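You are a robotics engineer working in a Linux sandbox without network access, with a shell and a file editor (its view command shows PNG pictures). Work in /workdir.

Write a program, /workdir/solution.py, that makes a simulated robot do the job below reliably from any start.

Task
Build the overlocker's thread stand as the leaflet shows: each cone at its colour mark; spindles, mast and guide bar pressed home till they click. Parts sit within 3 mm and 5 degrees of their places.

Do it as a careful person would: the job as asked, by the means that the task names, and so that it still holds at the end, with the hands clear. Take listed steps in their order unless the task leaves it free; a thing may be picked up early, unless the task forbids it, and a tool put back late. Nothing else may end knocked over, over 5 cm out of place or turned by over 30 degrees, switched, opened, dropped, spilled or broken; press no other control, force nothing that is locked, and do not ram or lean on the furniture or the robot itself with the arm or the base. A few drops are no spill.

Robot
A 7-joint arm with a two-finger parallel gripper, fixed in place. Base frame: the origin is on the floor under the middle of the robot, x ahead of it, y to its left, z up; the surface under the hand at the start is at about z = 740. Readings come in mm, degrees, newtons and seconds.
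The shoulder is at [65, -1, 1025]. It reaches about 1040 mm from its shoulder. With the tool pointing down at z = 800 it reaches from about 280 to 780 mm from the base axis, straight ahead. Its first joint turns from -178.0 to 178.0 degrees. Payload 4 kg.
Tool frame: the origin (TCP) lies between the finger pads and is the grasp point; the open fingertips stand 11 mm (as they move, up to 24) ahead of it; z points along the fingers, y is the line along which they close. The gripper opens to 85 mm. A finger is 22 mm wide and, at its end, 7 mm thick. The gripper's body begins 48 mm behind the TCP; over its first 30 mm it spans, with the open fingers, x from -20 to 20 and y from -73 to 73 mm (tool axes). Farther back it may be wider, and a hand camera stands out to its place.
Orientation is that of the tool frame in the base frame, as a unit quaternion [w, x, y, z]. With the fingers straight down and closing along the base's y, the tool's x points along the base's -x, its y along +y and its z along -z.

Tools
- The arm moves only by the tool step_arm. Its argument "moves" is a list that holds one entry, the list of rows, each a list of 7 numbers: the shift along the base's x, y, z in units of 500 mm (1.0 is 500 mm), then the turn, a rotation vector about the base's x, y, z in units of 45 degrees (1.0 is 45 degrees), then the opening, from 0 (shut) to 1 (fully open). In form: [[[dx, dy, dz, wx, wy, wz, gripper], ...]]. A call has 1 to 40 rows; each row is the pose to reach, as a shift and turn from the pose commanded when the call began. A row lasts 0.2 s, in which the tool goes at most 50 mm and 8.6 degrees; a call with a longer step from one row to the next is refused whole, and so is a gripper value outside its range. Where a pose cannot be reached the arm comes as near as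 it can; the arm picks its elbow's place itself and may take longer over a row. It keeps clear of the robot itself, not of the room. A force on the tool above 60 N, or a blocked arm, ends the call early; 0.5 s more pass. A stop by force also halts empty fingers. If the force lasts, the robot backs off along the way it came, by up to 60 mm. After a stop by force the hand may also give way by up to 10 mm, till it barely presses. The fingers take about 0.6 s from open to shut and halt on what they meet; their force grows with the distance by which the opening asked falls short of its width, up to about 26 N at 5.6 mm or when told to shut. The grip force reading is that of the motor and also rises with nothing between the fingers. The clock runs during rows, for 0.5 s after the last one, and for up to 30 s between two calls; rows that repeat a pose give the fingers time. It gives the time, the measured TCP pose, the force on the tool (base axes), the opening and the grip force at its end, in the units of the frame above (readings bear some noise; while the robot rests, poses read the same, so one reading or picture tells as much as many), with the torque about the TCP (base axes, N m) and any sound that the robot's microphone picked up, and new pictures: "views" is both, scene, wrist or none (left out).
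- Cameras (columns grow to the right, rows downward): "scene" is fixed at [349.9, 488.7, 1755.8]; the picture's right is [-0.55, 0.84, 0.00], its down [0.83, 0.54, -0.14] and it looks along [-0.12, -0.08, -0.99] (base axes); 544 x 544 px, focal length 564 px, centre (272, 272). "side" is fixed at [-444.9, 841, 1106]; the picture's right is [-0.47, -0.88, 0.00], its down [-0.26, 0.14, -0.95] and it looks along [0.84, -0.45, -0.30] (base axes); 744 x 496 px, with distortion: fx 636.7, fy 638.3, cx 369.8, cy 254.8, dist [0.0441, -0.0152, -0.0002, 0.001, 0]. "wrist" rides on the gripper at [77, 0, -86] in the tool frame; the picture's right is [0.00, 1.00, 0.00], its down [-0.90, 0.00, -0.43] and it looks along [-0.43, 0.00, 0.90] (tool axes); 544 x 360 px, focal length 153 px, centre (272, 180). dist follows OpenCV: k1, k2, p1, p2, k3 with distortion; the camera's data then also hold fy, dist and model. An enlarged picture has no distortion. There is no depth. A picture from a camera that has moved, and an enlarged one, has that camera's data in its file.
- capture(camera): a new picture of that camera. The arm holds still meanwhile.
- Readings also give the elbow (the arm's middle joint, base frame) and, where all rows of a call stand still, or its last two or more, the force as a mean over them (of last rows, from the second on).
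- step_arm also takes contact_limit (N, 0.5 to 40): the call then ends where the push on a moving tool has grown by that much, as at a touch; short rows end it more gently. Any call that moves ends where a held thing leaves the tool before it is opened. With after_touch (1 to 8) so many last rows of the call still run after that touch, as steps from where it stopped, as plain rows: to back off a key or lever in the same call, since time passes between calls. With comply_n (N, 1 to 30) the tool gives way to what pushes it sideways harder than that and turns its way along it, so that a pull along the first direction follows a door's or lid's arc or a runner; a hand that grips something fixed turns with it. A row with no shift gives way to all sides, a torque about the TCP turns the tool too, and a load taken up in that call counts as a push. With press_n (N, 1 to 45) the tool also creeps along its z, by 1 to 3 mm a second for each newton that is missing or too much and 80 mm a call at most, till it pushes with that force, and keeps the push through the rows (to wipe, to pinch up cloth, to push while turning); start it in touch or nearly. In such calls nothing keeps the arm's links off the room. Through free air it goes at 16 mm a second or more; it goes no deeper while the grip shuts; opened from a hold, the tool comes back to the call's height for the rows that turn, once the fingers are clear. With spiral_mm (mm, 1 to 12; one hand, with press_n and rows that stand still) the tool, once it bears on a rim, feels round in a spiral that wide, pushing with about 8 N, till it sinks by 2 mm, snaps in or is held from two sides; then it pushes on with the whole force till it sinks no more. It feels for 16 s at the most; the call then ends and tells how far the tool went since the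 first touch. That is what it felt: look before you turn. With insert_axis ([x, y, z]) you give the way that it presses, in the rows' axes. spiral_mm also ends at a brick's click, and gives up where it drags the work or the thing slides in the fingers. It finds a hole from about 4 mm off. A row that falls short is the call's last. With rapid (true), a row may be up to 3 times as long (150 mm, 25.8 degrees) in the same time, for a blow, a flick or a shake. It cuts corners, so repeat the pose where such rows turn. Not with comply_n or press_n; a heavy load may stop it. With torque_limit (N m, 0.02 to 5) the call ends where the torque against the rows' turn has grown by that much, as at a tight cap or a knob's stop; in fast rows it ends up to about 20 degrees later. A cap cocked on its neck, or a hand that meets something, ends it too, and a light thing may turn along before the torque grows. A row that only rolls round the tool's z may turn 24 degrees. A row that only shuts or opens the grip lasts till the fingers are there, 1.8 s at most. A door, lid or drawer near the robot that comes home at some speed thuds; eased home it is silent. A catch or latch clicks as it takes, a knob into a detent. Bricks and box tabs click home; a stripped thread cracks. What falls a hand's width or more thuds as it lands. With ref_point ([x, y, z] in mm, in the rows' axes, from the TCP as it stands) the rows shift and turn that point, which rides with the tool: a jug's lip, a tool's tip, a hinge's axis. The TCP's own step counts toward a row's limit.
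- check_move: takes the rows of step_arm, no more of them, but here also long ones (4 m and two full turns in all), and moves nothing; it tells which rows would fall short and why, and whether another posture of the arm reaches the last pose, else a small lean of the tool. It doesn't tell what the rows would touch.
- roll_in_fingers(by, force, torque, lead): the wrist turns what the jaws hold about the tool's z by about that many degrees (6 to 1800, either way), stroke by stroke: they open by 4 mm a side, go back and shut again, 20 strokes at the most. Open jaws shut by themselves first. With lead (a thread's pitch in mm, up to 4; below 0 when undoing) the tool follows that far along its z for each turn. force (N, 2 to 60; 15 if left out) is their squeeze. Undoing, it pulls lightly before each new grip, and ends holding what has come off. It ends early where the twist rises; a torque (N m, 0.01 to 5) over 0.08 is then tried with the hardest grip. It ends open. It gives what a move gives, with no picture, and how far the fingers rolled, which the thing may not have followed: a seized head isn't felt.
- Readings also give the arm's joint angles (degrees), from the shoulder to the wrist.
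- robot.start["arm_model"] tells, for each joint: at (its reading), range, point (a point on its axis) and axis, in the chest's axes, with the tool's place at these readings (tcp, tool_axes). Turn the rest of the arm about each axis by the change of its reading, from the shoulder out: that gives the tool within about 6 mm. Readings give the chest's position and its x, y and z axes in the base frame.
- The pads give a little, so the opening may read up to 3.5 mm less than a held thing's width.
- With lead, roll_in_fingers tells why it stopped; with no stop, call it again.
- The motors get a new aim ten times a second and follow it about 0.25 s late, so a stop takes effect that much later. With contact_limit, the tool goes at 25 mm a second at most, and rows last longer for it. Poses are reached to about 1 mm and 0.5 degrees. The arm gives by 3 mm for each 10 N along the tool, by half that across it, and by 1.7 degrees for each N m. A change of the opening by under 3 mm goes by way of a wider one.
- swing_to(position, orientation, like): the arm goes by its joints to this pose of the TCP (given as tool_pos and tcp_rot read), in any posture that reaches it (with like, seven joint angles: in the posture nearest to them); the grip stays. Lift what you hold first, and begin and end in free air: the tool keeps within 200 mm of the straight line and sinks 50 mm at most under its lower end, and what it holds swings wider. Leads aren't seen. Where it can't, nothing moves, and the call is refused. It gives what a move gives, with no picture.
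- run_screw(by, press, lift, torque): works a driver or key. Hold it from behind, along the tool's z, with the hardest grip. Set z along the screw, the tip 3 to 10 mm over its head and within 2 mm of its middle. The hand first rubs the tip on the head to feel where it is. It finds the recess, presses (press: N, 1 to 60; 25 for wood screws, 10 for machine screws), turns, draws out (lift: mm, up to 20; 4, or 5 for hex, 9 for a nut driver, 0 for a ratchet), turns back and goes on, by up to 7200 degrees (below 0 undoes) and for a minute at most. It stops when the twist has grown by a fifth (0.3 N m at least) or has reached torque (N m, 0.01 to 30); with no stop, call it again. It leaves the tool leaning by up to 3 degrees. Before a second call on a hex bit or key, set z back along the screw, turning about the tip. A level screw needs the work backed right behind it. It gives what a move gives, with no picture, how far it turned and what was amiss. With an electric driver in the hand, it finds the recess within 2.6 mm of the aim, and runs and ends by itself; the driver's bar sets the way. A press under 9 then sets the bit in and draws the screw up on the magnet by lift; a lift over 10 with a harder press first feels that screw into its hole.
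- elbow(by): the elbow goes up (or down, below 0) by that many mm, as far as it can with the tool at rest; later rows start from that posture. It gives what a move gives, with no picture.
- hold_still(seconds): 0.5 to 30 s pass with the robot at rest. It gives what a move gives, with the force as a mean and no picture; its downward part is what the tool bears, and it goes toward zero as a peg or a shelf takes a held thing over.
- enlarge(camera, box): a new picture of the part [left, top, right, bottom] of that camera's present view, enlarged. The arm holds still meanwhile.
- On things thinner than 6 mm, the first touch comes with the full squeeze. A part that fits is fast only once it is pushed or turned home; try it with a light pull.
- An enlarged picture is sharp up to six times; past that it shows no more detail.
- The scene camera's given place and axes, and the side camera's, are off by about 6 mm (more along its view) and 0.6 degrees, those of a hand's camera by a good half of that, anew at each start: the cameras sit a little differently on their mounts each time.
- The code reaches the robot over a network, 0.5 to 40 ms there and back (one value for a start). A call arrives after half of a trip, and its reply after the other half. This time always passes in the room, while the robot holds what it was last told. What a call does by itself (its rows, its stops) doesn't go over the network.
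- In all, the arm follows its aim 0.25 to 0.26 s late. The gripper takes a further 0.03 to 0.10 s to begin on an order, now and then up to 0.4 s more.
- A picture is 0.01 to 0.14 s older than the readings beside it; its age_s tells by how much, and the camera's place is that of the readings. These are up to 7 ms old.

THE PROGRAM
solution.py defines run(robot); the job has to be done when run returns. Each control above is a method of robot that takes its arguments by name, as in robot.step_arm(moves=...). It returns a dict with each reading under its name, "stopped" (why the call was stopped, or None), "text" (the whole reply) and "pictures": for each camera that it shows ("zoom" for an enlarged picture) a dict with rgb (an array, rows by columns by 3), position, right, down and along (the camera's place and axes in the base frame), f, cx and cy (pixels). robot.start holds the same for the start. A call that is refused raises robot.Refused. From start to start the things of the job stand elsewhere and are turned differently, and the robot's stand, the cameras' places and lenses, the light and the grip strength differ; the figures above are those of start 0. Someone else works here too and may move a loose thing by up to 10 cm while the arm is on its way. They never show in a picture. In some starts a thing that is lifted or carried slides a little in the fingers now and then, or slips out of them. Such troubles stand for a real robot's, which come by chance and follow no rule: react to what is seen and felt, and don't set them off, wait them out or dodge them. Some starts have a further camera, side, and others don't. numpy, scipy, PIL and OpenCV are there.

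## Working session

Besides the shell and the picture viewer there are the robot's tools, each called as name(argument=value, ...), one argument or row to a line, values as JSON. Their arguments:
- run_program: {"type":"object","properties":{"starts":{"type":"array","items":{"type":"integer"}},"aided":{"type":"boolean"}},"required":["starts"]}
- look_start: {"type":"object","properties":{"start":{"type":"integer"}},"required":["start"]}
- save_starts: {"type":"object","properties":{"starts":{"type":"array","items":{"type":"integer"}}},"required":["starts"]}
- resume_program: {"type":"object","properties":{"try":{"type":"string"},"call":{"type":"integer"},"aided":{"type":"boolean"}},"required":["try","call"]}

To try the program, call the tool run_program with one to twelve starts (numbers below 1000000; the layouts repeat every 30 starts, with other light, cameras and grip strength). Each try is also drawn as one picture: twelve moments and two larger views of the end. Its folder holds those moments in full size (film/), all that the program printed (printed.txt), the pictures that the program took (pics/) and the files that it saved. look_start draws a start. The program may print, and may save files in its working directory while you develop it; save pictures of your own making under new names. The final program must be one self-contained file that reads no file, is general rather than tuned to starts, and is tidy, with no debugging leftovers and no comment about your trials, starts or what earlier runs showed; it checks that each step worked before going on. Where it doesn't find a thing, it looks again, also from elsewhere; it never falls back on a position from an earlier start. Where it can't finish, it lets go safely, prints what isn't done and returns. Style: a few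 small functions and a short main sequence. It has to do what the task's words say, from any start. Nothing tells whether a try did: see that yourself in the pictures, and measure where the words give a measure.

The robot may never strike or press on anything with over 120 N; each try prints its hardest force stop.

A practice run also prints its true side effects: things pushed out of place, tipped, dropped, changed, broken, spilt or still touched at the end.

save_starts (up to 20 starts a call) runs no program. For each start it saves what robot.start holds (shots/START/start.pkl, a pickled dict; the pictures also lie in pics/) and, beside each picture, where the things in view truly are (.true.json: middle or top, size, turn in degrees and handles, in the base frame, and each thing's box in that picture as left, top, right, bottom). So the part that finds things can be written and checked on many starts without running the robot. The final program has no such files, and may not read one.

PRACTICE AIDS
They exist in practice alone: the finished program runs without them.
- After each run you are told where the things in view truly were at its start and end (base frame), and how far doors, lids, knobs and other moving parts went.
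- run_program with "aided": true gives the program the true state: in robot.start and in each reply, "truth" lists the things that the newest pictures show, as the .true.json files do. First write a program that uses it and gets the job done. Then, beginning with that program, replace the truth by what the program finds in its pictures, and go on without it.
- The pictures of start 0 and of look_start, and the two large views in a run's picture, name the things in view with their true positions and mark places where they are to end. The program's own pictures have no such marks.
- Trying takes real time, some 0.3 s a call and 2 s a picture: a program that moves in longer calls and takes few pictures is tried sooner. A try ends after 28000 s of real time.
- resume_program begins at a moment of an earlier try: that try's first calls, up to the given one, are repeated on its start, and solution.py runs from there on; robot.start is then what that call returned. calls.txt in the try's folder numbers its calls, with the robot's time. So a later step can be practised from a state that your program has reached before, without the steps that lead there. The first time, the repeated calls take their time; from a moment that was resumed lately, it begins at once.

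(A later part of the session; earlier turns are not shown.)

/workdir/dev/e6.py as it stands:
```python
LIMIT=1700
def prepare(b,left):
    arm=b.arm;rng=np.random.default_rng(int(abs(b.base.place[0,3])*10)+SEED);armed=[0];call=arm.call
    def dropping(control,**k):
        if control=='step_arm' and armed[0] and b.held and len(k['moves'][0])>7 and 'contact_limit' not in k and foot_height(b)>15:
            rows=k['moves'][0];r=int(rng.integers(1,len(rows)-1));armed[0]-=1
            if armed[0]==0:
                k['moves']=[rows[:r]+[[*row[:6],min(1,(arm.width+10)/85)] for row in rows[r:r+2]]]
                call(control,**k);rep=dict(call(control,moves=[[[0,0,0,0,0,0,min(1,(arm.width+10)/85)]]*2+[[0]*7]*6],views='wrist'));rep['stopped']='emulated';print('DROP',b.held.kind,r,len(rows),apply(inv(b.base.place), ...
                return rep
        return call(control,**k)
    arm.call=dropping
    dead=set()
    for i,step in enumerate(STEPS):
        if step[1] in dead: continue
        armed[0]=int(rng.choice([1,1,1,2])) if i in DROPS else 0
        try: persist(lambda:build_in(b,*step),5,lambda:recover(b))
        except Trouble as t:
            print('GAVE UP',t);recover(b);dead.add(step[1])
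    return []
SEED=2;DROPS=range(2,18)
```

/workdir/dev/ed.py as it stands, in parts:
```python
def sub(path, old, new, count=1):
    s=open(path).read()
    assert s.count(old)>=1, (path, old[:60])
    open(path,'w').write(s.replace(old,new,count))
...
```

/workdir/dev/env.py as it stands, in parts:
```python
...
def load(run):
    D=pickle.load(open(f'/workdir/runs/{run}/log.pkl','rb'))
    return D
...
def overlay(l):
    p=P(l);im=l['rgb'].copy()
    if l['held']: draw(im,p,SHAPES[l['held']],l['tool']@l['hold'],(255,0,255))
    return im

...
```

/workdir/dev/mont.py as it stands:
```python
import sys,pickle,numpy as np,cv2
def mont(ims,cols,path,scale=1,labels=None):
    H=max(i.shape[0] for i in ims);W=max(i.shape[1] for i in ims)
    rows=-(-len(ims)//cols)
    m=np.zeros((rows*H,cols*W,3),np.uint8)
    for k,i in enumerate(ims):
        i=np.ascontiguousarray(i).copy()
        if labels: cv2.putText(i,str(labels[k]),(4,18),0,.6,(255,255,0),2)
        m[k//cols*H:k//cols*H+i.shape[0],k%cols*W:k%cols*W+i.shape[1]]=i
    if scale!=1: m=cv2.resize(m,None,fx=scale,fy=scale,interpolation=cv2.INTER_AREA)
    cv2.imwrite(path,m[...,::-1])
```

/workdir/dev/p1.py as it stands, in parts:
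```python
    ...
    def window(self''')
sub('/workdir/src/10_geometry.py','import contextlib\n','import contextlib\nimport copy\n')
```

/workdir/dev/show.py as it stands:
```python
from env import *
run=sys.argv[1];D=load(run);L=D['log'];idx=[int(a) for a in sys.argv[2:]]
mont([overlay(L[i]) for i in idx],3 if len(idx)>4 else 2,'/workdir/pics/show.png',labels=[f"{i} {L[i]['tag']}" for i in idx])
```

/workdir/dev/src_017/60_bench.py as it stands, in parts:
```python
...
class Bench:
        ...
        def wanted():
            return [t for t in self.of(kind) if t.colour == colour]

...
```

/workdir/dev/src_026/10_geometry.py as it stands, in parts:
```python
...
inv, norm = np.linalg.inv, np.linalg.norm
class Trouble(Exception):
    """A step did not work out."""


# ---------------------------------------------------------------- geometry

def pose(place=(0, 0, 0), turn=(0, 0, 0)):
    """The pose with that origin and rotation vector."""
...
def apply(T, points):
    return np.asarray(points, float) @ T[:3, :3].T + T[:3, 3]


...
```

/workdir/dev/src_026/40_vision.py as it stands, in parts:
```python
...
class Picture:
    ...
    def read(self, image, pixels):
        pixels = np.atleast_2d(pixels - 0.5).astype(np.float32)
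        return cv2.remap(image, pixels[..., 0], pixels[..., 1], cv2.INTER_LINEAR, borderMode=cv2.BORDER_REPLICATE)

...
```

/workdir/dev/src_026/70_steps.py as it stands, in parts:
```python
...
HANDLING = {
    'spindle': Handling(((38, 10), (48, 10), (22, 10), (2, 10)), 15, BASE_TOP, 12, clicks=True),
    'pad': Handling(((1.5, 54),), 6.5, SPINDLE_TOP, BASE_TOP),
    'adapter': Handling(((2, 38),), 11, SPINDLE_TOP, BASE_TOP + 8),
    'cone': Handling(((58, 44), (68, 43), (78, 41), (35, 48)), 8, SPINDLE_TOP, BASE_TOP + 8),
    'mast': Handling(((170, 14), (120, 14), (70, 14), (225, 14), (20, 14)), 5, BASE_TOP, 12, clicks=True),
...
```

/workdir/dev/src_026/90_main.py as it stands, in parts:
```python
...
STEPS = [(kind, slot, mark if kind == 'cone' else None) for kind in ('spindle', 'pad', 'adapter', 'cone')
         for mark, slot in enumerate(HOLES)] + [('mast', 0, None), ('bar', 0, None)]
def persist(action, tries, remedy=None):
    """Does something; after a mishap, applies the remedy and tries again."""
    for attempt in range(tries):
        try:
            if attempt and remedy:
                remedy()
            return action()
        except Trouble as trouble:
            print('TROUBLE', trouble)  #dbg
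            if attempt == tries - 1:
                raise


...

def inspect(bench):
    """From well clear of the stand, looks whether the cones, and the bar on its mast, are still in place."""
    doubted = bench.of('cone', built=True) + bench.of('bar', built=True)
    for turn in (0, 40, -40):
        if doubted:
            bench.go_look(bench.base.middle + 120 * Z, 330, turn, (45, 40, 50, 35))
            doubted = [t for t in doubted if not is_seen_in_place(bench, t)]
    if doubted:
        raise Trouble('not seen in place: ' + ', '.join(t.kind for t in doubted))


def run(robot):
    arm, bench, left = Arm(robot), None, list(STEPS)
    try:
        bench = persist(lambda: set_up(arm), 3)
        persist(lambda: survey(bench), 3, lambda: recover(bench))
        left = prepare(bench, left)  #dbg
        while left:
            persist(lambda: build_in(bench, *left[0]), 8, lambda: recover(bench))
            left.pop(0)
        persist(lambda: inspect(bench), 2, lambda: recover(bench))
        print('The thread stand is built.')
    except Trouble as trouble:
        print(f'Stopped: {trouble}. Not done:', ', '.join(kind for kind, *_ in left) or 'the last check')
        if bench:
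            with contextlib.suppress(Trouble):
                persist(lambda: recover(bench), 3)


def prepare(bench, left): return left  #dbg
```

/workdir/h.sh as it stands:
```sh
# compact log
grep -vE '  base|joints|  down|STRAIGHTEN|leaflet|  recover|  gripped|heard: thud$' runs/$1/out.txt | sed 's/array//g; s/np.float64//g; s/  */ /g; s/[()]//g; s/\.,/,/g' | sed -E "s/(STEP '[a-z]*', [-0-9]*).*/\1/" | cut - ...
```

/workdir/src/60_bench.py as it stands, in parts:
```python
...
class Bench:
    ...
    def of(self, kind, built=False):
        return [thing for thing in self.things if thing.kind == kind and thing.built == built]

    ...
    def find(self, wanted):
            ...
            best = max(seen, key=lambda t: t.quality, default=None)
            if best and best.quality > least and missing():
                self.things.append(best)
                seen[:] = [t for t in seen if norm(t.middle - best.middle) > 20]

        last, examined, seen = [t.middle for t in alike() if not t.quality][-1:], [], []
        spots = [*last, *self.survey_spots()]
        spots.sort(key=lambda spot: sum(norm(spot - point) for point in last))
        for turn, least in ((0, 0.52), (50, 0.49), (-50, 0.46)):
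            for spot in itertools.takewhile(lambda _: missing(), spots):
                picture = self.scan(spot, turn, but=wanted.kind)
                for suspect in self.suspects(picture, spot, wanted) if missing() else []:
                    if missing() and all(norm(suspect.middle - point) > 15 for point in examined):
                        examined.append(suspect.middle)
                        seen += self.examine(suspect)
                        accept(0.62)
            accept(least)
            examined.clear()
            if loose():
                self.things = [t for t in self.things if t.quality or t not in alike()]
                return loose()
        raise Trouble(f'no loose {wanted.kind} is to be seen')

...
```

```bash
cd /workdir/dev && python3 - <<'E'
from ed import *
p='/workdir/src/10_geometry.py'
sub(p,'''    """A step did not work out."""
''','''    """A step did not work out."""


class Lost(Trouble):
    """A part was searched for from all sides, in vain."""
''')
p='/workdir/src/60_bench.py'
sub(p,"((0, 0.52), (50, 0.49), (-50, 0.46)):","((0, 0.52), (50, 0.49), (-50, 0.46), (25, 0.46), (-25, 0.43)):")
sub(p,"raise Trouble(f'no loose {wanted.kind} is to be seen')","raise Lost(f'no loose {wanted.kind} is to be seen')")
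p='/workdir/src/90_main.py'
sub(p,"if attempt == tries - 1:","if attempt == tries - 1 or isinstance(trouble, Lost):")
sub(p,'''def inspect(bench):''','''def in_order(bench, steps):
    """The leaflet's order; of the cones the nearest goes first, so that none is carried over another."""
    way = {t.colour: norm(t.middle - apply(bench.base.place, -100 * Y)) for t in bench.of('cone')}
    return sorted(steps, key=lambda step: (list(HANDLING).index(step[0]), way.get(step[2], 0)))


def inspect(bench):''')
sub(p,"        left = prepare(bench, left)  #dbg\n","        left = in_order(bench, left)\n        left = prepare(bench, left)  #dbg\n")
s=open('e6.py').read()
s=s.replace('LIMIT=1700','LIMIT=520').replace("    for i,step in enumerate(STEPS):","    for i,step in enumerate(STEPS):\n        if i<16: continue").replace("armed[0]=int(rng.choice([1,1,1,2])) if i in DROPS else 0","armed[0]=int(rng.choice([1,1,2]));more[0]=1")
s=s.replace("armed=[0];","armed=[0];more=[0];").replace("                return rep","                if more[0]: more[0]-=1;armed[0]=int(rng.choice([1,2]))\n                return rep")
s=s.replace("    return []","    global inspect\n    inspect=lambda b:None\n    return []")
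open('e7.py','w').write(s)
E
cat e7.py; cd ..; sh mk.sh dev/e7.py
```

```text
LIMIT=520
def prepare(b,left):
    arm=b.arm;rng=np.random.default_rng(int(abs(b.base.place[0,3])*10)+SEED);armed=[0];more=[0];call=arm.call
    def dropping(control,**k):
        if control=='step_arm' and armed[0] and b.held and len(k['moves'][0])>7 and 'contact_limit' not in k and foot_height(b)>15:
            rows=k['moves'][0];r=int(rng.integers(1,len(rows)-1));armed[0]-=1
            if armed[0]==0:
                k['moves']=[rows[:r]+[[*row[:6],min(1,(arm.width+10)/85)] for row in rows[r:r+2]]]
                call(control,**k);rep=dict(call(control,moves=[[[0,0,0,0,0,0,min(1,(arm.width+10)/85)]]*2+[[0]*7]*6],views='wrist'));rep['stopped']='emulated';print('DROP',b.held.kind,r,len(rows),apply(inv(b.base.place),rep['tool_pos']))
                if more[0]: more[0]-=1;armed[0]=int(rng.choice([1,2]))
                return rep
        return call(control,**k)
    arm.call=dropping
    dead=set()
    for i,step in enumerate(STEPS):
        if i<16: continue
        if step[1] in dead: continue
        armed[0]=int(rng.choice([1,1,2]));more[0]=1
        try: persist(lambda:build_in(b,*step),5,lambda:recover(b))
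        except Trouble as t:
            print('GAVE UP',t);recover(b);dead.add(step[1])
    global inspect
    inspect=lambda b:None
    return []
SEED=2;DROPS=range(2,18)
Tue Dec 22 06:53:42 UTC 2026
```

run_program(
  starts=[3,8,36,39],
  aided=true,
)

```text
start 3: the program ran to its end; ended at 1798 s after 354 calls; force stops 0; side effects: none; picture: runs/028_start3/film.png
truly, at the start (base frame, mm): thread stand base middle [607.0, 149.0, 752.0], turned -94.0 degrees; felt pad middle [432.0, 444.0, 744.0], turned 118.0 degrees; cone adapter middle [513.0, 426.0, 757.0], turned -133.0 degrees; yellow thread cone middle [535.0, -125.0, 794.0], turned 43.0 degrees; felt pad middle [390.0, 335.0, 744.0], turned -153.0 degrees; cone adapter middle [514.0, 192.0, 757.0], turned -35.0 degrees; red thread cone middle [605.0, 452.0, 794.0], turned 90.0 degrees; felt pad middle [501.0, 276.0, 744.0], turned 88.0 degrees; cone adapter middle [441.0, -22.0, 757.0], turned 178.0 degrees; black thread cone middle [610.0, 372.0, 794.0], turned -2.0 degrees; felt pad middle [725.0, 449.0, 744.0], turned 161.0 degrees; cone adapter middle [515.0, 93.0, 757.0], turned 131.0 degrees; white thread cone middle [618.0, -73.0, 794.0], turned 84.0 degrees; spindle middle [426.0, -61.0, 781.0], turned 90.0 degrees; spindle middle [474.0, -61.0, 781.0], turned 90.0 degrees; spindle middle [426.0, -109.0, 781.0], turned 90.0 degrees
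truly, at the end (base frame, mm): thread stand base middle [607.0, 149.0, 752.0], turned -94.0 degrees; felt pad middle [432.0, 444.0, 744.0], turned 118.0 degrees; cone adapter middle [513.0, 426.0, 757.0], turned -133.0 degrees; yellow thread cone middle [535.0, -125.0, 794.0], turned 43.0 degrees; felt pad middle [390.0, 335.0, 744.0], turned -153.0 degrees; cone adapter middle [509.0, 197.0, 757.0], turned -40.0 degrees; red thread cone middle [605.0, 452.0, 794.0], turned 90.0 degrees; felt pad middle [501.0, 276.0, 744.0], turned 88.0 degrees; cone adapter middle [436.0, -23.0, 757.0], turned 179.0 degrees; black thread cone middle [610.0, 372.0, 794.0], turned -2.0 degrees; felt pad middle [725.0, 449.0, 744.0], turned 161.0 degrees; cone adapter middle [516.0, 88.0, 757.0], turned 130.0 degrees; white thread cone middle [618.0, -73.0, 794.0], turned 84.0 degrees; spindle middle [426.0, -61.0, 781.0], turned 90.0 degrees; spindle middle [474.0, -61.0, 781.0], turned 90.0 degrees; spindle middle [426.0, -109.0, 781.0], turned 90.0 degrees

start 8: the program ran to its end; ended at 359 s after 90 calls; force stops 0; side effects: none; picture: runs/028_start8/film.png
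truly, at the start (base frame, mm): thread stand base middle [399.0, 479.0, 752.0], turned -42.0 degrees; felt pad middle [31.0, 556.0, 744.0], turned 174.0 degrees; cone adapter middle [243.0, 496.0, 757.0], turned 135.0 degrees; yellow thread cone middle [533.0, 224.0, 794.0], turned 139.0 degrees; felt pad middle [118.0, 498.0, 744.0], turned 160.0 degrees; cone adapter middle [303.0, 434.0, 757.0], turned 107.0 degrees; red thread cone middle [161.0, 669.0, 794.0], turned 111.0 degrees; felt pad middle [105.0, 601.0, 744.0], turned -123.0 degrees; cone adapter middle [363.0, 380.0, 757.0], turned 111.0 degrees; black thread cone middle [251.0, 632.0, 794.0], turned -116.0 degrees; felt pad middle [198.0, 576.0, 744.0], turned 138.0 degrees; cone adapter middle [489.0, 282.0, 757.0], turned 22.0 degrees; white thread cone middle [573.0, 323.0, 794.0], turned 180.0 degrees; spindle middle [415.0, 187.0, 781.0], turned 135.0 degrees; spindle middle [449.0, 221.0, 781.0], turned 135.0 degrees; spindle middle [449.0, 153.0, 781.0], turned 135.0 degrees
truly, at the end (base frame, mm): thread stand base middle [399.0, 479.0, 752.0], turned -42.0 degrees; felt pad middle [31.0, 556.0, 744.0], turned 174.0 degrees; cone adapter middle [243.0, 496.0, 757.0], turned 135.0 degrees; yellow thread cone middle [533.0, 224.0, 794.0], turned 139.0 degrees; felt pad middle [118.0, 498.0, 744.0], turned 160.0 degrees; cone adapter middle [295.0, 437.0, 757.0], turned 96.0 degrees; red thread cone middle [161.0, 669.0, 794.0], turned 111.0 degrees; felt pad middle [105.0, 601.0, 744.0], turned -123.0 degrees; cone adapter middle [363.0, 380.0, 757.0], turned 111.0 degrees; black thread cone middle [251.0, 632.0, 794.0], turned -116.0 degrees; felt pad middle [198.0, 576.0, 744.0],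 turned 138.0 degrees; cone adapter middle [489.0, 282.0, 757.0], turned 22.0 degrees; white thread cone middle [573.0, 323.0, 794.0], turned 180.0 degrees; spindle middle [415.0, 187.0, 781.0], turned 135.0 degrees; spindle middle [449.0, 221.0, 781.0], turned 135.0 degrees; spindle middle [449.0, 153.0, 781.0], turned 135.0 degrees

start 36: the program ran to its end; ended at 433 s after 164 calls; force stops 0; side effects: none; picture: runs/028_start36/film.png
truly, at the start (base frame, mm): thread stand base middle [292.0, 509.0, 752.0], turned -44.0 degrees; felt pad middle [-30.0, 606.0, 744.0], turned -144.0 degrees; cone adapter middle [156.0, 522.0, 757.0], turned 139.0 degrees; yellow thread cone middle [442.0, 273.0, 794.0], turned 133.0 degrees; felt pad middle [22.0, 482.0, 744.0], turned 137.0 degrees; cone adapter middle [284.0, 373.0, 757.0], turned 170.0 degrees; red thread cone middle [23.0, 683.0, 794.0], turned 19.0 degrees; felt pad middle [139.0, 773.0, 744.0], turned -57.0 degrees; cone adapter middle [563.0, 389.0, 757.0], turned 89.0 degrees; black thread cone middle [113.0, 650.0, 794.0], turned 142.0 degrees; felt pad middle [75.0, 574.0, 744.0], turned -115.0 degrees; cone adapter middle [331.0, 108.0, 757.0], turned -22.0 degrees; white thread cone middle [446.0, 370.0, 794.0], turned 133.0 degrees; spindle middle [309.0, 223.0, 781.0], turned 135.0 degrees; spindle middle [343.0, 257.0, 781.0], turned 135.0 degrees; spindle middle [343.0, 189.0, 781.0], turned 135.0 degrees
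truly, at the end (base frame, mm): thread stand base middle [292.0, 509.0, 752.0], turned -44.0 degrees; felt pad middle [-30.0, 606.0, 744.0], turned -144.0 degrees; cone adapter middle [101.0, 408.0, 757.0], turned 161.0 degrees; yellow thread cone middle [442.0, 273.0, 794.0], turned 133.0 degrees; felt pad middle [22.0, 482.0, 744.0], turned 137.0 degrees; cone adapter middle [284.0, 373.0, 757.0], turned 170.0 degrees; red thread cone middle [23.0, 683.0, 794.0], turned 19.0 degrees; felt pad middle [139.0, 773.0, 744.0], turned -57.0 degrees; cone adapter middle [563.0, 389.0, 757.0], turned 89.0 degrees; black thread cone middle [110.0, 651.0, 794.0], turned 146.0 degrees; felt pad middle [75.0, 574.0, 744.0], turned -115.0 degrees; cone adapter middle [331.0, 108.0, 757.0], turned -22.0 degrees; white thread cone middle [446.0, 370.0, 794.0], turned 133.0 degrees; spindle middle [309.0, 223.0, 781.0], turned 135.0 degrees; spindle middle [343.0, 257.0, 781.0], turned 135.0 degrees; spindle middle [343.0, 189.0, 781.0], turned 135.0 degrees

start 39: the program ran to its end; ended at 1449 s after 190 calls; force stops 0; side effects: none; picture: runs/028_start39/film.png
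truly, at the start (base frame, mm): thread stand base middle [318.0, 547.0, 752.0], turned -44.0 degrees; felt pad middle [-20.0, 607.0, 744.0], turned 151.0 degrees; cone adapter middle [192.0, 543.0, 757.0], turned -47.0 degrees; yellow thread cone middle [456.0, 327.0, 794.0], turned -41.0 degrees; felt pad middle [26.0, 524.0, 744.0], turned 58.0 degrees; cone adapter middle [221.0, 484.0, 757.0], turned 125.0 degrees; red thread cone middle [216.0, 766.0, 794.0], turned -147.0 degrees; felt pad middle [51.0, 672.0, 744.0], turned 138.0 degrees; cone adapter middle [295.0, 453.0, 757.0], turned 143.0 degrees; black thread cone middle [135.0, 704.0, 794.0], turned -92.0 degrees; felt pad middle [107.0, 622.0, 744.0], turned 135.0 degrees; cone adapter middle [332.0, 376.0, 757.0], turned -92.0 degrees; white thread cone middle [497.0, 393.0, 794.0], turned 118.0 degrees; spindle middle [344.0, 258.0, 781.0], turned 135.0 degrees; spindle middle [378.0, 292.0, 781.0], turned 135.0 degrees; spindle middle [378.0, 224.0, 781.0], turned 135.0 degrees
truly, at the end (base frame, mm): thread stand base middle [318.0, 547.0, 752.0], turned -44.0 degrees; felt pad middle [-20.0, 607.0, 744.0], turned 151.0 degrees; cone adapter middle [174.0, 516.0, 757.0], turned -37.0 degrees; yellow thread cone middle [456.0, 327.0, 794.0], turned -41.0 degrees; felt pad middle [26.0, 524.0, 744.0], turned 58.0 degrees; cone adapter middle [221.0, 484.0, 757.0], turned 125.0 degrees; red thread cone middle [216.0, 766.0, 794.0], turned -147.0 degrees; felt pad middle [51.0, 672.0, 744.0], turned 138.0 degrees; cone adapter middle [271.0, 422.0, 757.0], turned 136.0 degrees; black thread cone middle [135.0, 704.0, 794.0], turned -92.0 degrees; felt pad middle [107.0, 622.0, 744.0], turned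 135.0 degrees; cone adapter middle [332.0, 376.0, 757.0], turned -92.0 degrees; white thread cone middle [497.0, 393.0, 794.0], turned 118.0 degrees; spindle middle [344.0, 258.0, 781.0], turned 135.0 degrees; spindle middle [378.0, 292.0, 781.0], turned 135.0 degrees; spindle middle [378.0, 224.0, 781.0], turned 135.0 degrees
```

```bash
cd /workdir; for s in 3 8 36 39; do echo "== $s"; W=210 sh h.sh 028_start$s | grep -vE 'suspects \[\]' | head -48; done
```

```text
== 3
[31|11] STEP 'mast', 0
[31|11] pick mast [ 26.83 -195.89 5. ] tilt -30 twist 72 w 14.0 14 room 5
[35|13] aim mast 0.92 [0.22 0.95 0. ]
[48|14] DROP mast 4 9 [ -0.97 -42.61 191.19]
[48|14] TROUBLE the fingers are empty
[50|14] truth after mast []
[50|14] STEP 'mast', 0
[54|15] suspects [[ 29, -57, 26.], 90, 0.92, [14, 54, 69.], 71, 0.68, [ 8, -108, 27.], 90, 0.6]
[60|18] examine [ 39.17 -34.7 30.38] 100.1 -113 0.63 True
[60|18] resting 0.38 0.52 [ 41.49 -34.75 5. ] 47.4
[60|18] examine [ 26.92 -63.65 24.25] 99.9 -113 0.82 True
[60|18] resting 0.63 0.71 [ 29.26 -62.7 5. ] 40.9
[62|18] pick mast [ 26.92 -63.65 24.25] tilt -30 twist 141 w 14.0 14 room 18
[66|20] aim mast 0.89 [-0.55 -0.3 0. ]
[78|20] DROP mast 1 8 [ -1.96 -123.6 214.59]
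[78|20] TROUBLE the fingers are empty
[80|20] truth after mast []
[80|20] STEP 'mast', 0
[84|21] suspects [[-46, -52, 58.], 69, 0.59, [ -11, -210, 58.], 69, 0.51, [-47, -43, 27.], 90, 0.49]
[90|24] examine [-46.14 -45.17 27.49] 79.4 130 0.69 True
[90|24] resting 0.37 0.99 [-45.61 -44.63 47.45] 39.9
[90|24] examine [-44.69 -45.69 45.52] 72.7 130 0.47 True
[90|24] resting 0.37 0.99 [-45.63 -44.61 47.45] 7.5
[90|24] ASIDE mast None [ 20.87 -167.14 5. ] 90 -178
[90|24] pick mast [-46.14 -45.17 27.49] tilt 15 twist 14 w 14.0 14 room 30
[94|26] aim mast 0.7 [-0.16 1.24 0. ]
[105|27] hold [2.77 0.04 5.17] [ 0.02 -9.79 0. ] 0.6 0.81 14.4 SLID
[109|27] set down mast -5.349135909947904
[114|28] suspects [[-103, -174, 4.], 89, 0.97, [-127, -174, 2.], 90, 0.68, [-165, -175, 4.], 88, 0.63]
[122|31] examine [-102.86 -173.33 4.21] 89.5 -178 0.86 True
[122|31] resting 0.82 1.0 [-102.93 -173.49 5. ] 1.8
[122|31] examine [ -50.73 -171.84 4.38] 89.4 -178 0.56 True
[122|31] resting 0.55 1.0 [ -51.75 -172.05 5. ] 2.0
[122|31] pick mast [-102.93 -173.49 5. ] tilt -30 twist 47 w 14.0 14 room 5
[126|33] aim mast 0.88 [-0.3 -0.65 0. ]
[139|35] hold [-2.86 -1.26 5.95] [ 0.12 -0.66 -0.08] 0.48 0.49 14.1 SLID
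[139|35] TROUBLE it is not clear how the mast sits in the fingers
[141|36] hold [-0.32 -0.97 1.34] [-0.03 -0.2 -0.25] 0.81 0.81 14.1 
[145|36] set down mast -1.157387856397463
[150|36] truth after mast []
[150|36] STEP 'mast', 0
[150|36] pick mast [-102.16 -173.46 5. ] tilt -30 twist 52 w 14.0 14 room 5
[154|38] aim mast 0.94 [0.33 0.47 0. ]
[166|40] hold [-11.3 -0.75 10.48] [-0.02 0.14 -0.2 ] 0.65 0.88 14.0 SLID
[176|41] press 4 [-0.47 -0.35 -1.73] [-0.3 -1.7 -1. ]
[184|41] press 7 [-0.28 -0.23 -2.53] [ 0.4 0.4 -1.3]
[187|42] hold [ 0.11 -0.09 -0.05] [0.01 1.57 0. ] 0.92 0.92 14.0 
[196|43] press 3 [0.09 0.26 0.49] [-0.3 -1.1 -0.5]
== 8
[29|11] STEP 'mast', 0
[29|11] pick mast [ -9.79 -221.39 5. ] tilt -30 twist 64 w 14.0 14 room 6
[33|13] aim mast 0.81 [1.11 0.16 0. ]
[44|13] DROP mast 25 30 [ 0.07 -122.6 317.49]
[44|13] TROUBLE the fingers are empty
[46|13] truth after mast []
[46|13] STEP 'mast', 0
[50|14] suspects [[-46, -42, 28.], 90, 0.6, [-28, -73, 27.], 90, 0.47, [ -8, -107, 28.], 90, 0.42]
[56|17] examine [-45.22 -43.06 27.48] 79.4 121 0.68 True
[56|17] resting 0.27 0.91 [-46.55 -43.01 47.45] 40.0
[56|17] ASIDE mast None [ -94.55 -207.4 5. ] 90 -3
[58|17] pick mast [-45.22 -43.06 27.48] tilt -20 twist -162 w 14.0 14 room 30
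[63|19] aim mast 0.84 [1.73 0.7 0. ]
[74|19] DROP mast 11 27 [-32.86 -83.23 199.19]
[74|19] TROUBLE the fingers are empty
[76|19] truth after mast []
[76|19] STEP 'mast', 0
[78|20] suspects [[ 25, -56, 3.], 90, 0.82, [ 34, -68, 70.], 62, 0.68, [ 16, -64, 47.], 67, 0.67]
[84|23] examine [ 25.31 -57.94 4.57] 89.7 179 0.9 True
[84|23] resting 0.91 1.0 [ 25.14 -58.11 5. ] 1.0
[84|23] examine [ 51.93 -58.23 4.4 ] 89.3 180 0.64 True
[84|23] resting 0.62 1.0 [ 50.94 -58.41 5. ] 2.2
[84|23] TROUBLE the hand has no room to take the mast
[86|23] STEP 'mast', 0
[86|23] TROUBLE the hand has no room to take the mast
[88|23] STEP 'mast', 0
[88|23] TROUBLE the hand has no room to take the mast
[88|23] GAVE UP the hand has no room to take the mast
[90|23] The thread stand is built.
== 36
[27|11] STEP 'mast', 0
[27|11] pick mast [ -0.08 -215.61 5. ] tilt -30 twist 52 w 14.0 14 room 6
[31|13] aim mast 0.81 [ 0.13 -0.55 0. ]
[42|13] DROP mast 19 34 [ -24.71 -166.58 319.27]
[42|13] TROUBLE the fingers are empty
[44|13] truth after mast []
[44|13] STEP 'mast', 0
[46|14] suspects [[-190, -23, 5.], 88, 0.6, [ 26, -42, 28.], 89, 0.53, [-27, -42, 27.], 91, 0.52]
[52|17] examine [-189.96 -24.03 3.99] 90.4 125 0.83 True
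[52|17] resting 0.67 0.9 [-189.62 -24.89 5. ] 1.9
[52|17] examine [-189.61 -24.44 3.82] 89.8 125 0.81 True
[52|17] resting 0.67 0.9 [-189.61 -24.89 5. ] 1.5
[52|17] ASIDE mast None [ 136.8 -208.71 5. ] 90 179
[54|17] pick mast [-189.62 -24.89 5. ] tilt 15 twist -2 w 14.0 14 room 3
[58|19] aim mast 1.05 [0.87 0.62 0. ]
[69|19] DROP mast 5 21 [-100.77 -103.65 164.47]
[69|19] TROUBLE the fingers are empty
[71|19] truth after mast []
[71|19] STEP 'mast', 0
[73|20] suspects [[-158, -62, 6.], 89, 0.85, [-172, -43, 5.], 91, 0.83, [ 11, -158, 28.], 90, 0.5]
[79|23] examine [-155.72 -59.14 13.29] 92.5 124 0.67 True
[79|23] resting 0.42 0.74 [-156.76 -58.75 5. ] 13.7
[79|23] examine [-148.28 -92.19 33.65] 92.4 124 0.48 True
[79|23] resting 0.3 0.78 [-150.99 -91.72 5. ] 33.8
[79|23] ASIDE adapter None [ -66.62 -206.63 0. ] 0 -41
[81|23] pick adapter [-106.36 -83.48 17. ] tilt 15 twist -90 w 38 14 room 6
[85|25] aim adapter 1.02 [ 0.05 -0.2 0. ]
[96|26] hold [ 0.55 -0.66 0.23] [-0.01 -0.05 -0.01] 0.97 0.97 36.8 
[100|26] set down adapter -0.31527912412298065
[103|26] pick mast [-155.72 -59.14 13.29] tilt -20 twist -2 w 14.0 14 room 5
[107|28] aim mast 0.76 [-1.75 -2.79 0. ]
[120|30] hold [-12.37 0.67 9.31] [-0.03 0.67 0.09] -0.0 0.63 9.7 SLID
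[131|31] press 4 [ 0.44 -0.7 6.74] [-0.4 -1.3 0.9]
[134|32] hold [-4.39 -0.09 2.01] [0.01 0.45 0. ] 0.66 0.71 9.7 SLID
[149|33] press 8 [1.87 1.08 5.19] [ 0.2 0.3 -0.3]
[151|33] TROUBLE this end of the mast does not click
[153|34] hold [-4.15 0.4 -0.29] [0.02 0.88 0.17] 0.55 0.68 9.7 SLID
[155|34] set down mast -0.4017206198788017
[160|34] truth after mast []
[160|34] STEP 'mast', 0
[160|34] TROUBLE the hand has no room to take the mast
[162|34] STEP 'mast', 0
[162|34] TROUBLE the hand has no room to take the mast
[162|34] GAVE UP the hand has no room to take the mast
[164|34] The thread stand is built.
== 39
[2|0] !! swing_to stopped: the arm was blocked arm near the robot's body; the commanded pose is now the measured one
[31|11] STEP 'mast', 0
[31|11] pick mast [ 16.91 -224.15 5. ] tilt -30 twist 50 w 14.0 14 room 6
[35|13] aim mast 0.81 [-0.16 -0.43 0. ]
[48|15] hold [1.03 0.35 0.17] [-0.16 -0.1 -0.23] 0.7 0.76 14.1 
[54|16] !! step_arm heard: snap
[57|16] STEP 'bar', 0
[59|16] pick bar [ -53.76 -159.79 10. ] tilt 15 twist -34 w 32 14 room 18
[63|18] aim bar 0.84 [-0.45 0.02 0. ]
[76|19] DROP bar 3 9 [ -0.6 -58.25 331.82]
[76|19] TROUBLE the fingers are empty
[78|19] truth after bar []
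[78|19] STEP 'bar', 0
[82|21] suspects [[ 23, -64, 8.], 5, 0.43, [ 74, -60, 11.], 5, 0.42]
[110|34] suspects [[ 55, -61, 10.], 7, 0.42]
[128|43] suspects [[ -4, -66, 8.], 3, 0.44]
[150|54] suspects [[ -7, -66, 9.], 6, 0.42]
[172|64] suspects [[ 23, -64, 7.], 6, 0.42]
[188|72] TROUBLE no loose bar is to be seen
[188|72] GAVE UP no loose bar is to be seen
[190|72] The thread stand is built.
```

```bash
cd /workdir && W=190 sh h.sh 028_start3 | grep -vE 'suspects \[\]' | sed -n 49,120p; cd dev; python3 - <<'E'
from env import *
ims=[];lab=[]
for run,idx in (('028_start39',(19,20,22,23)),('028_start8',(14,19,21)),('028_start36',(19,21,29,33)),('028_start3',(-1,))):
    L=load(run)['log']
    for i in idx: ims.append(overlay(L[i]));lab.append(f"{run[9:]}:{i} {L[i]['tag']}")
mont(ims,3,'/workdir/pics/show.png',labels=lab)
E
```

```text
[206|43] press 9 [-0.11 -0.75 0.69] [ 0.5 0.1 -1.1]
[208|43] TROUBLE this end of the mast does not click
[210|44] hold [-0.02 0.44 -0.04] [0.03 0.06 0.13] 0.59 0.59 14.0 
[214|44] set down mast -1.8490427427802842
[219|44] truth after mast []
[219|44] STEP 'mast', 0
[221|44] pick mast [-102.81 -172.96 5. ] tilt -20 twist -122 w 14.0 14 room 7
[225|46] aim mast 0.92 [ 1.32 14.62 0. ]
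[238|48] hold [-0.05 -1.38 2.52] [ 0.09 1.68 -0.15] 0.66 0.76 14.1 
[246|49] !! step_arm heard: snap
[246|49] press 2 [ 2.1 2.78 11.11] [ 0.5 -0.3 4.9]
[249|49] STEP 'bar', 0
[251|49] pick bar [ 2.29 -221.46 10. ] tilt 5 twist -12 w 32 14 room 39
[255|51] aim bar 0.78 [0.95 0.6 0. ]
[266|51] DROP bar 12 15 [ 0.02 -99.69 338.09]
[266|51] TROUBLE the fingers are empty
[268|51] truth after bar []
[268|51] STEP 'bar', 0
[286|59] suspects [[ 41, -171, 8.], 6, 0.41]
[352|89] TROUBLE no loose bar is to be seen
[352|89] GAVE UP no loose bar is to be seen
[354|89] The thread stand is built.
```

View /workdir/pics/show.png

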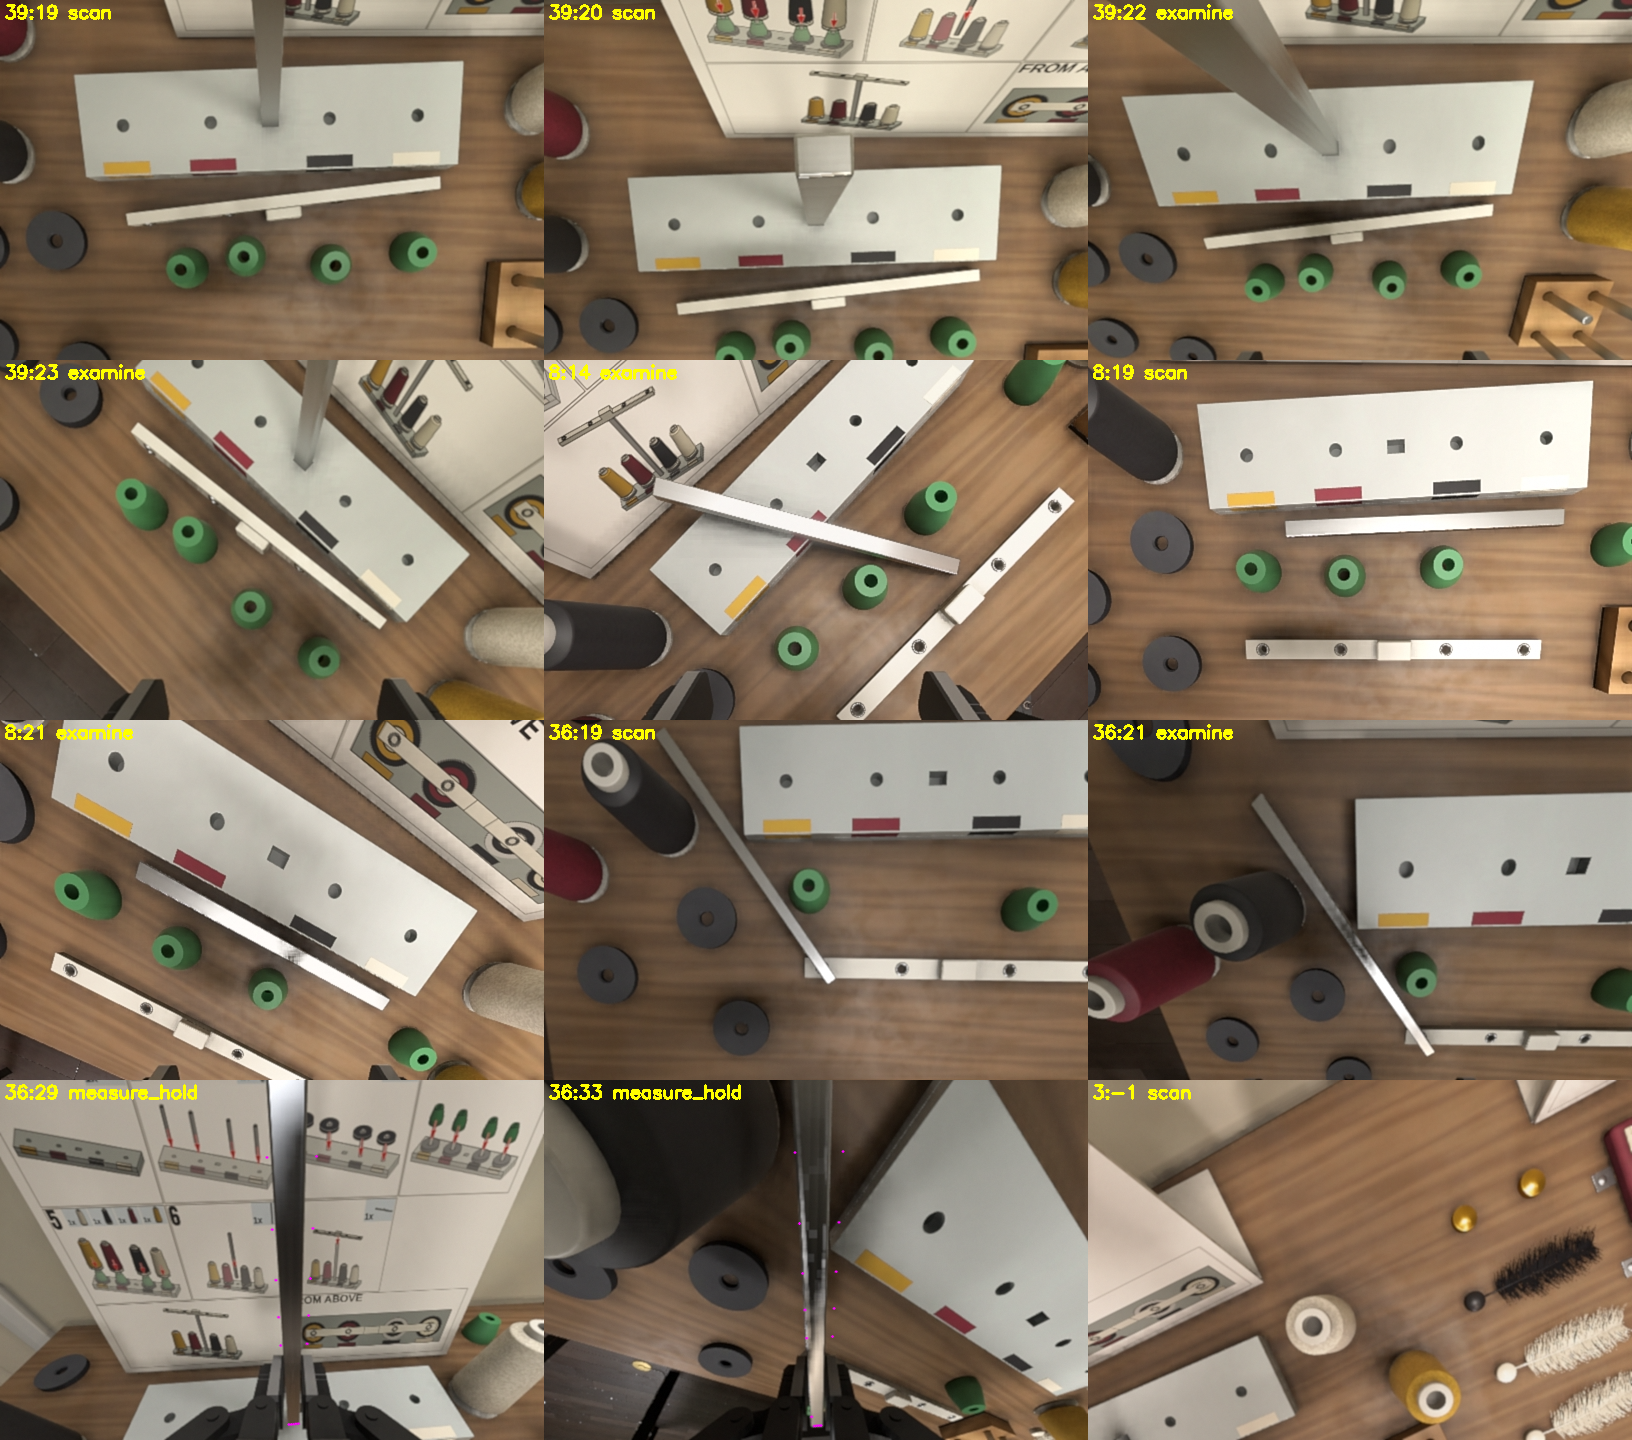

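```bash
cd /workdir/dev; python3 show.py 028_start3 51 52 53 54; grep -h -A3 'pick mast' ../runs/*/out.txt | grep gripped | awk '{print $3}' | sort -n | tr '\n' ' '; echo;  grep -h -A3 'pick spindle' ../runs/*/out.txt | grep gripped | awk '{print $3}' | sort -n | uniq -c | tr '\n' ' '; echo; grep -h -A3 'pick bar' ../runs/*/out.txt | grep gripped | awk '{print $3}' | sort -n | tr '\n' ' '
```

```text
9.7 13.8 13.8 13.8 13.9 13.9 13.9 13.9 13.9 14.0 14.0 14.0 14.0 14.0 14.0 14.0 14.0 14.0 14.0 14.0 14.1 14.1 14.1 14.1 14.1 14.1 14.1 14.1 14.1 14.1 14.1 14.1 14.1 14.1 14.2 14.2 14.3 14.3 14.4 14.4 
      1 9.3       4 9.5       9 9.6       4 9.7      12 9.8      27 9.9      34 10.0      24 10.1       8 10.2       3 10.3       1 10.4       1 21.1       1 73.9       2 74.0       1 74.3 
31.8 31.8 31.8 31.9 31.9 32.0 32.0 32.1 32.1 32.1 32.1 32.2 32.2 32.2 32.4 
```

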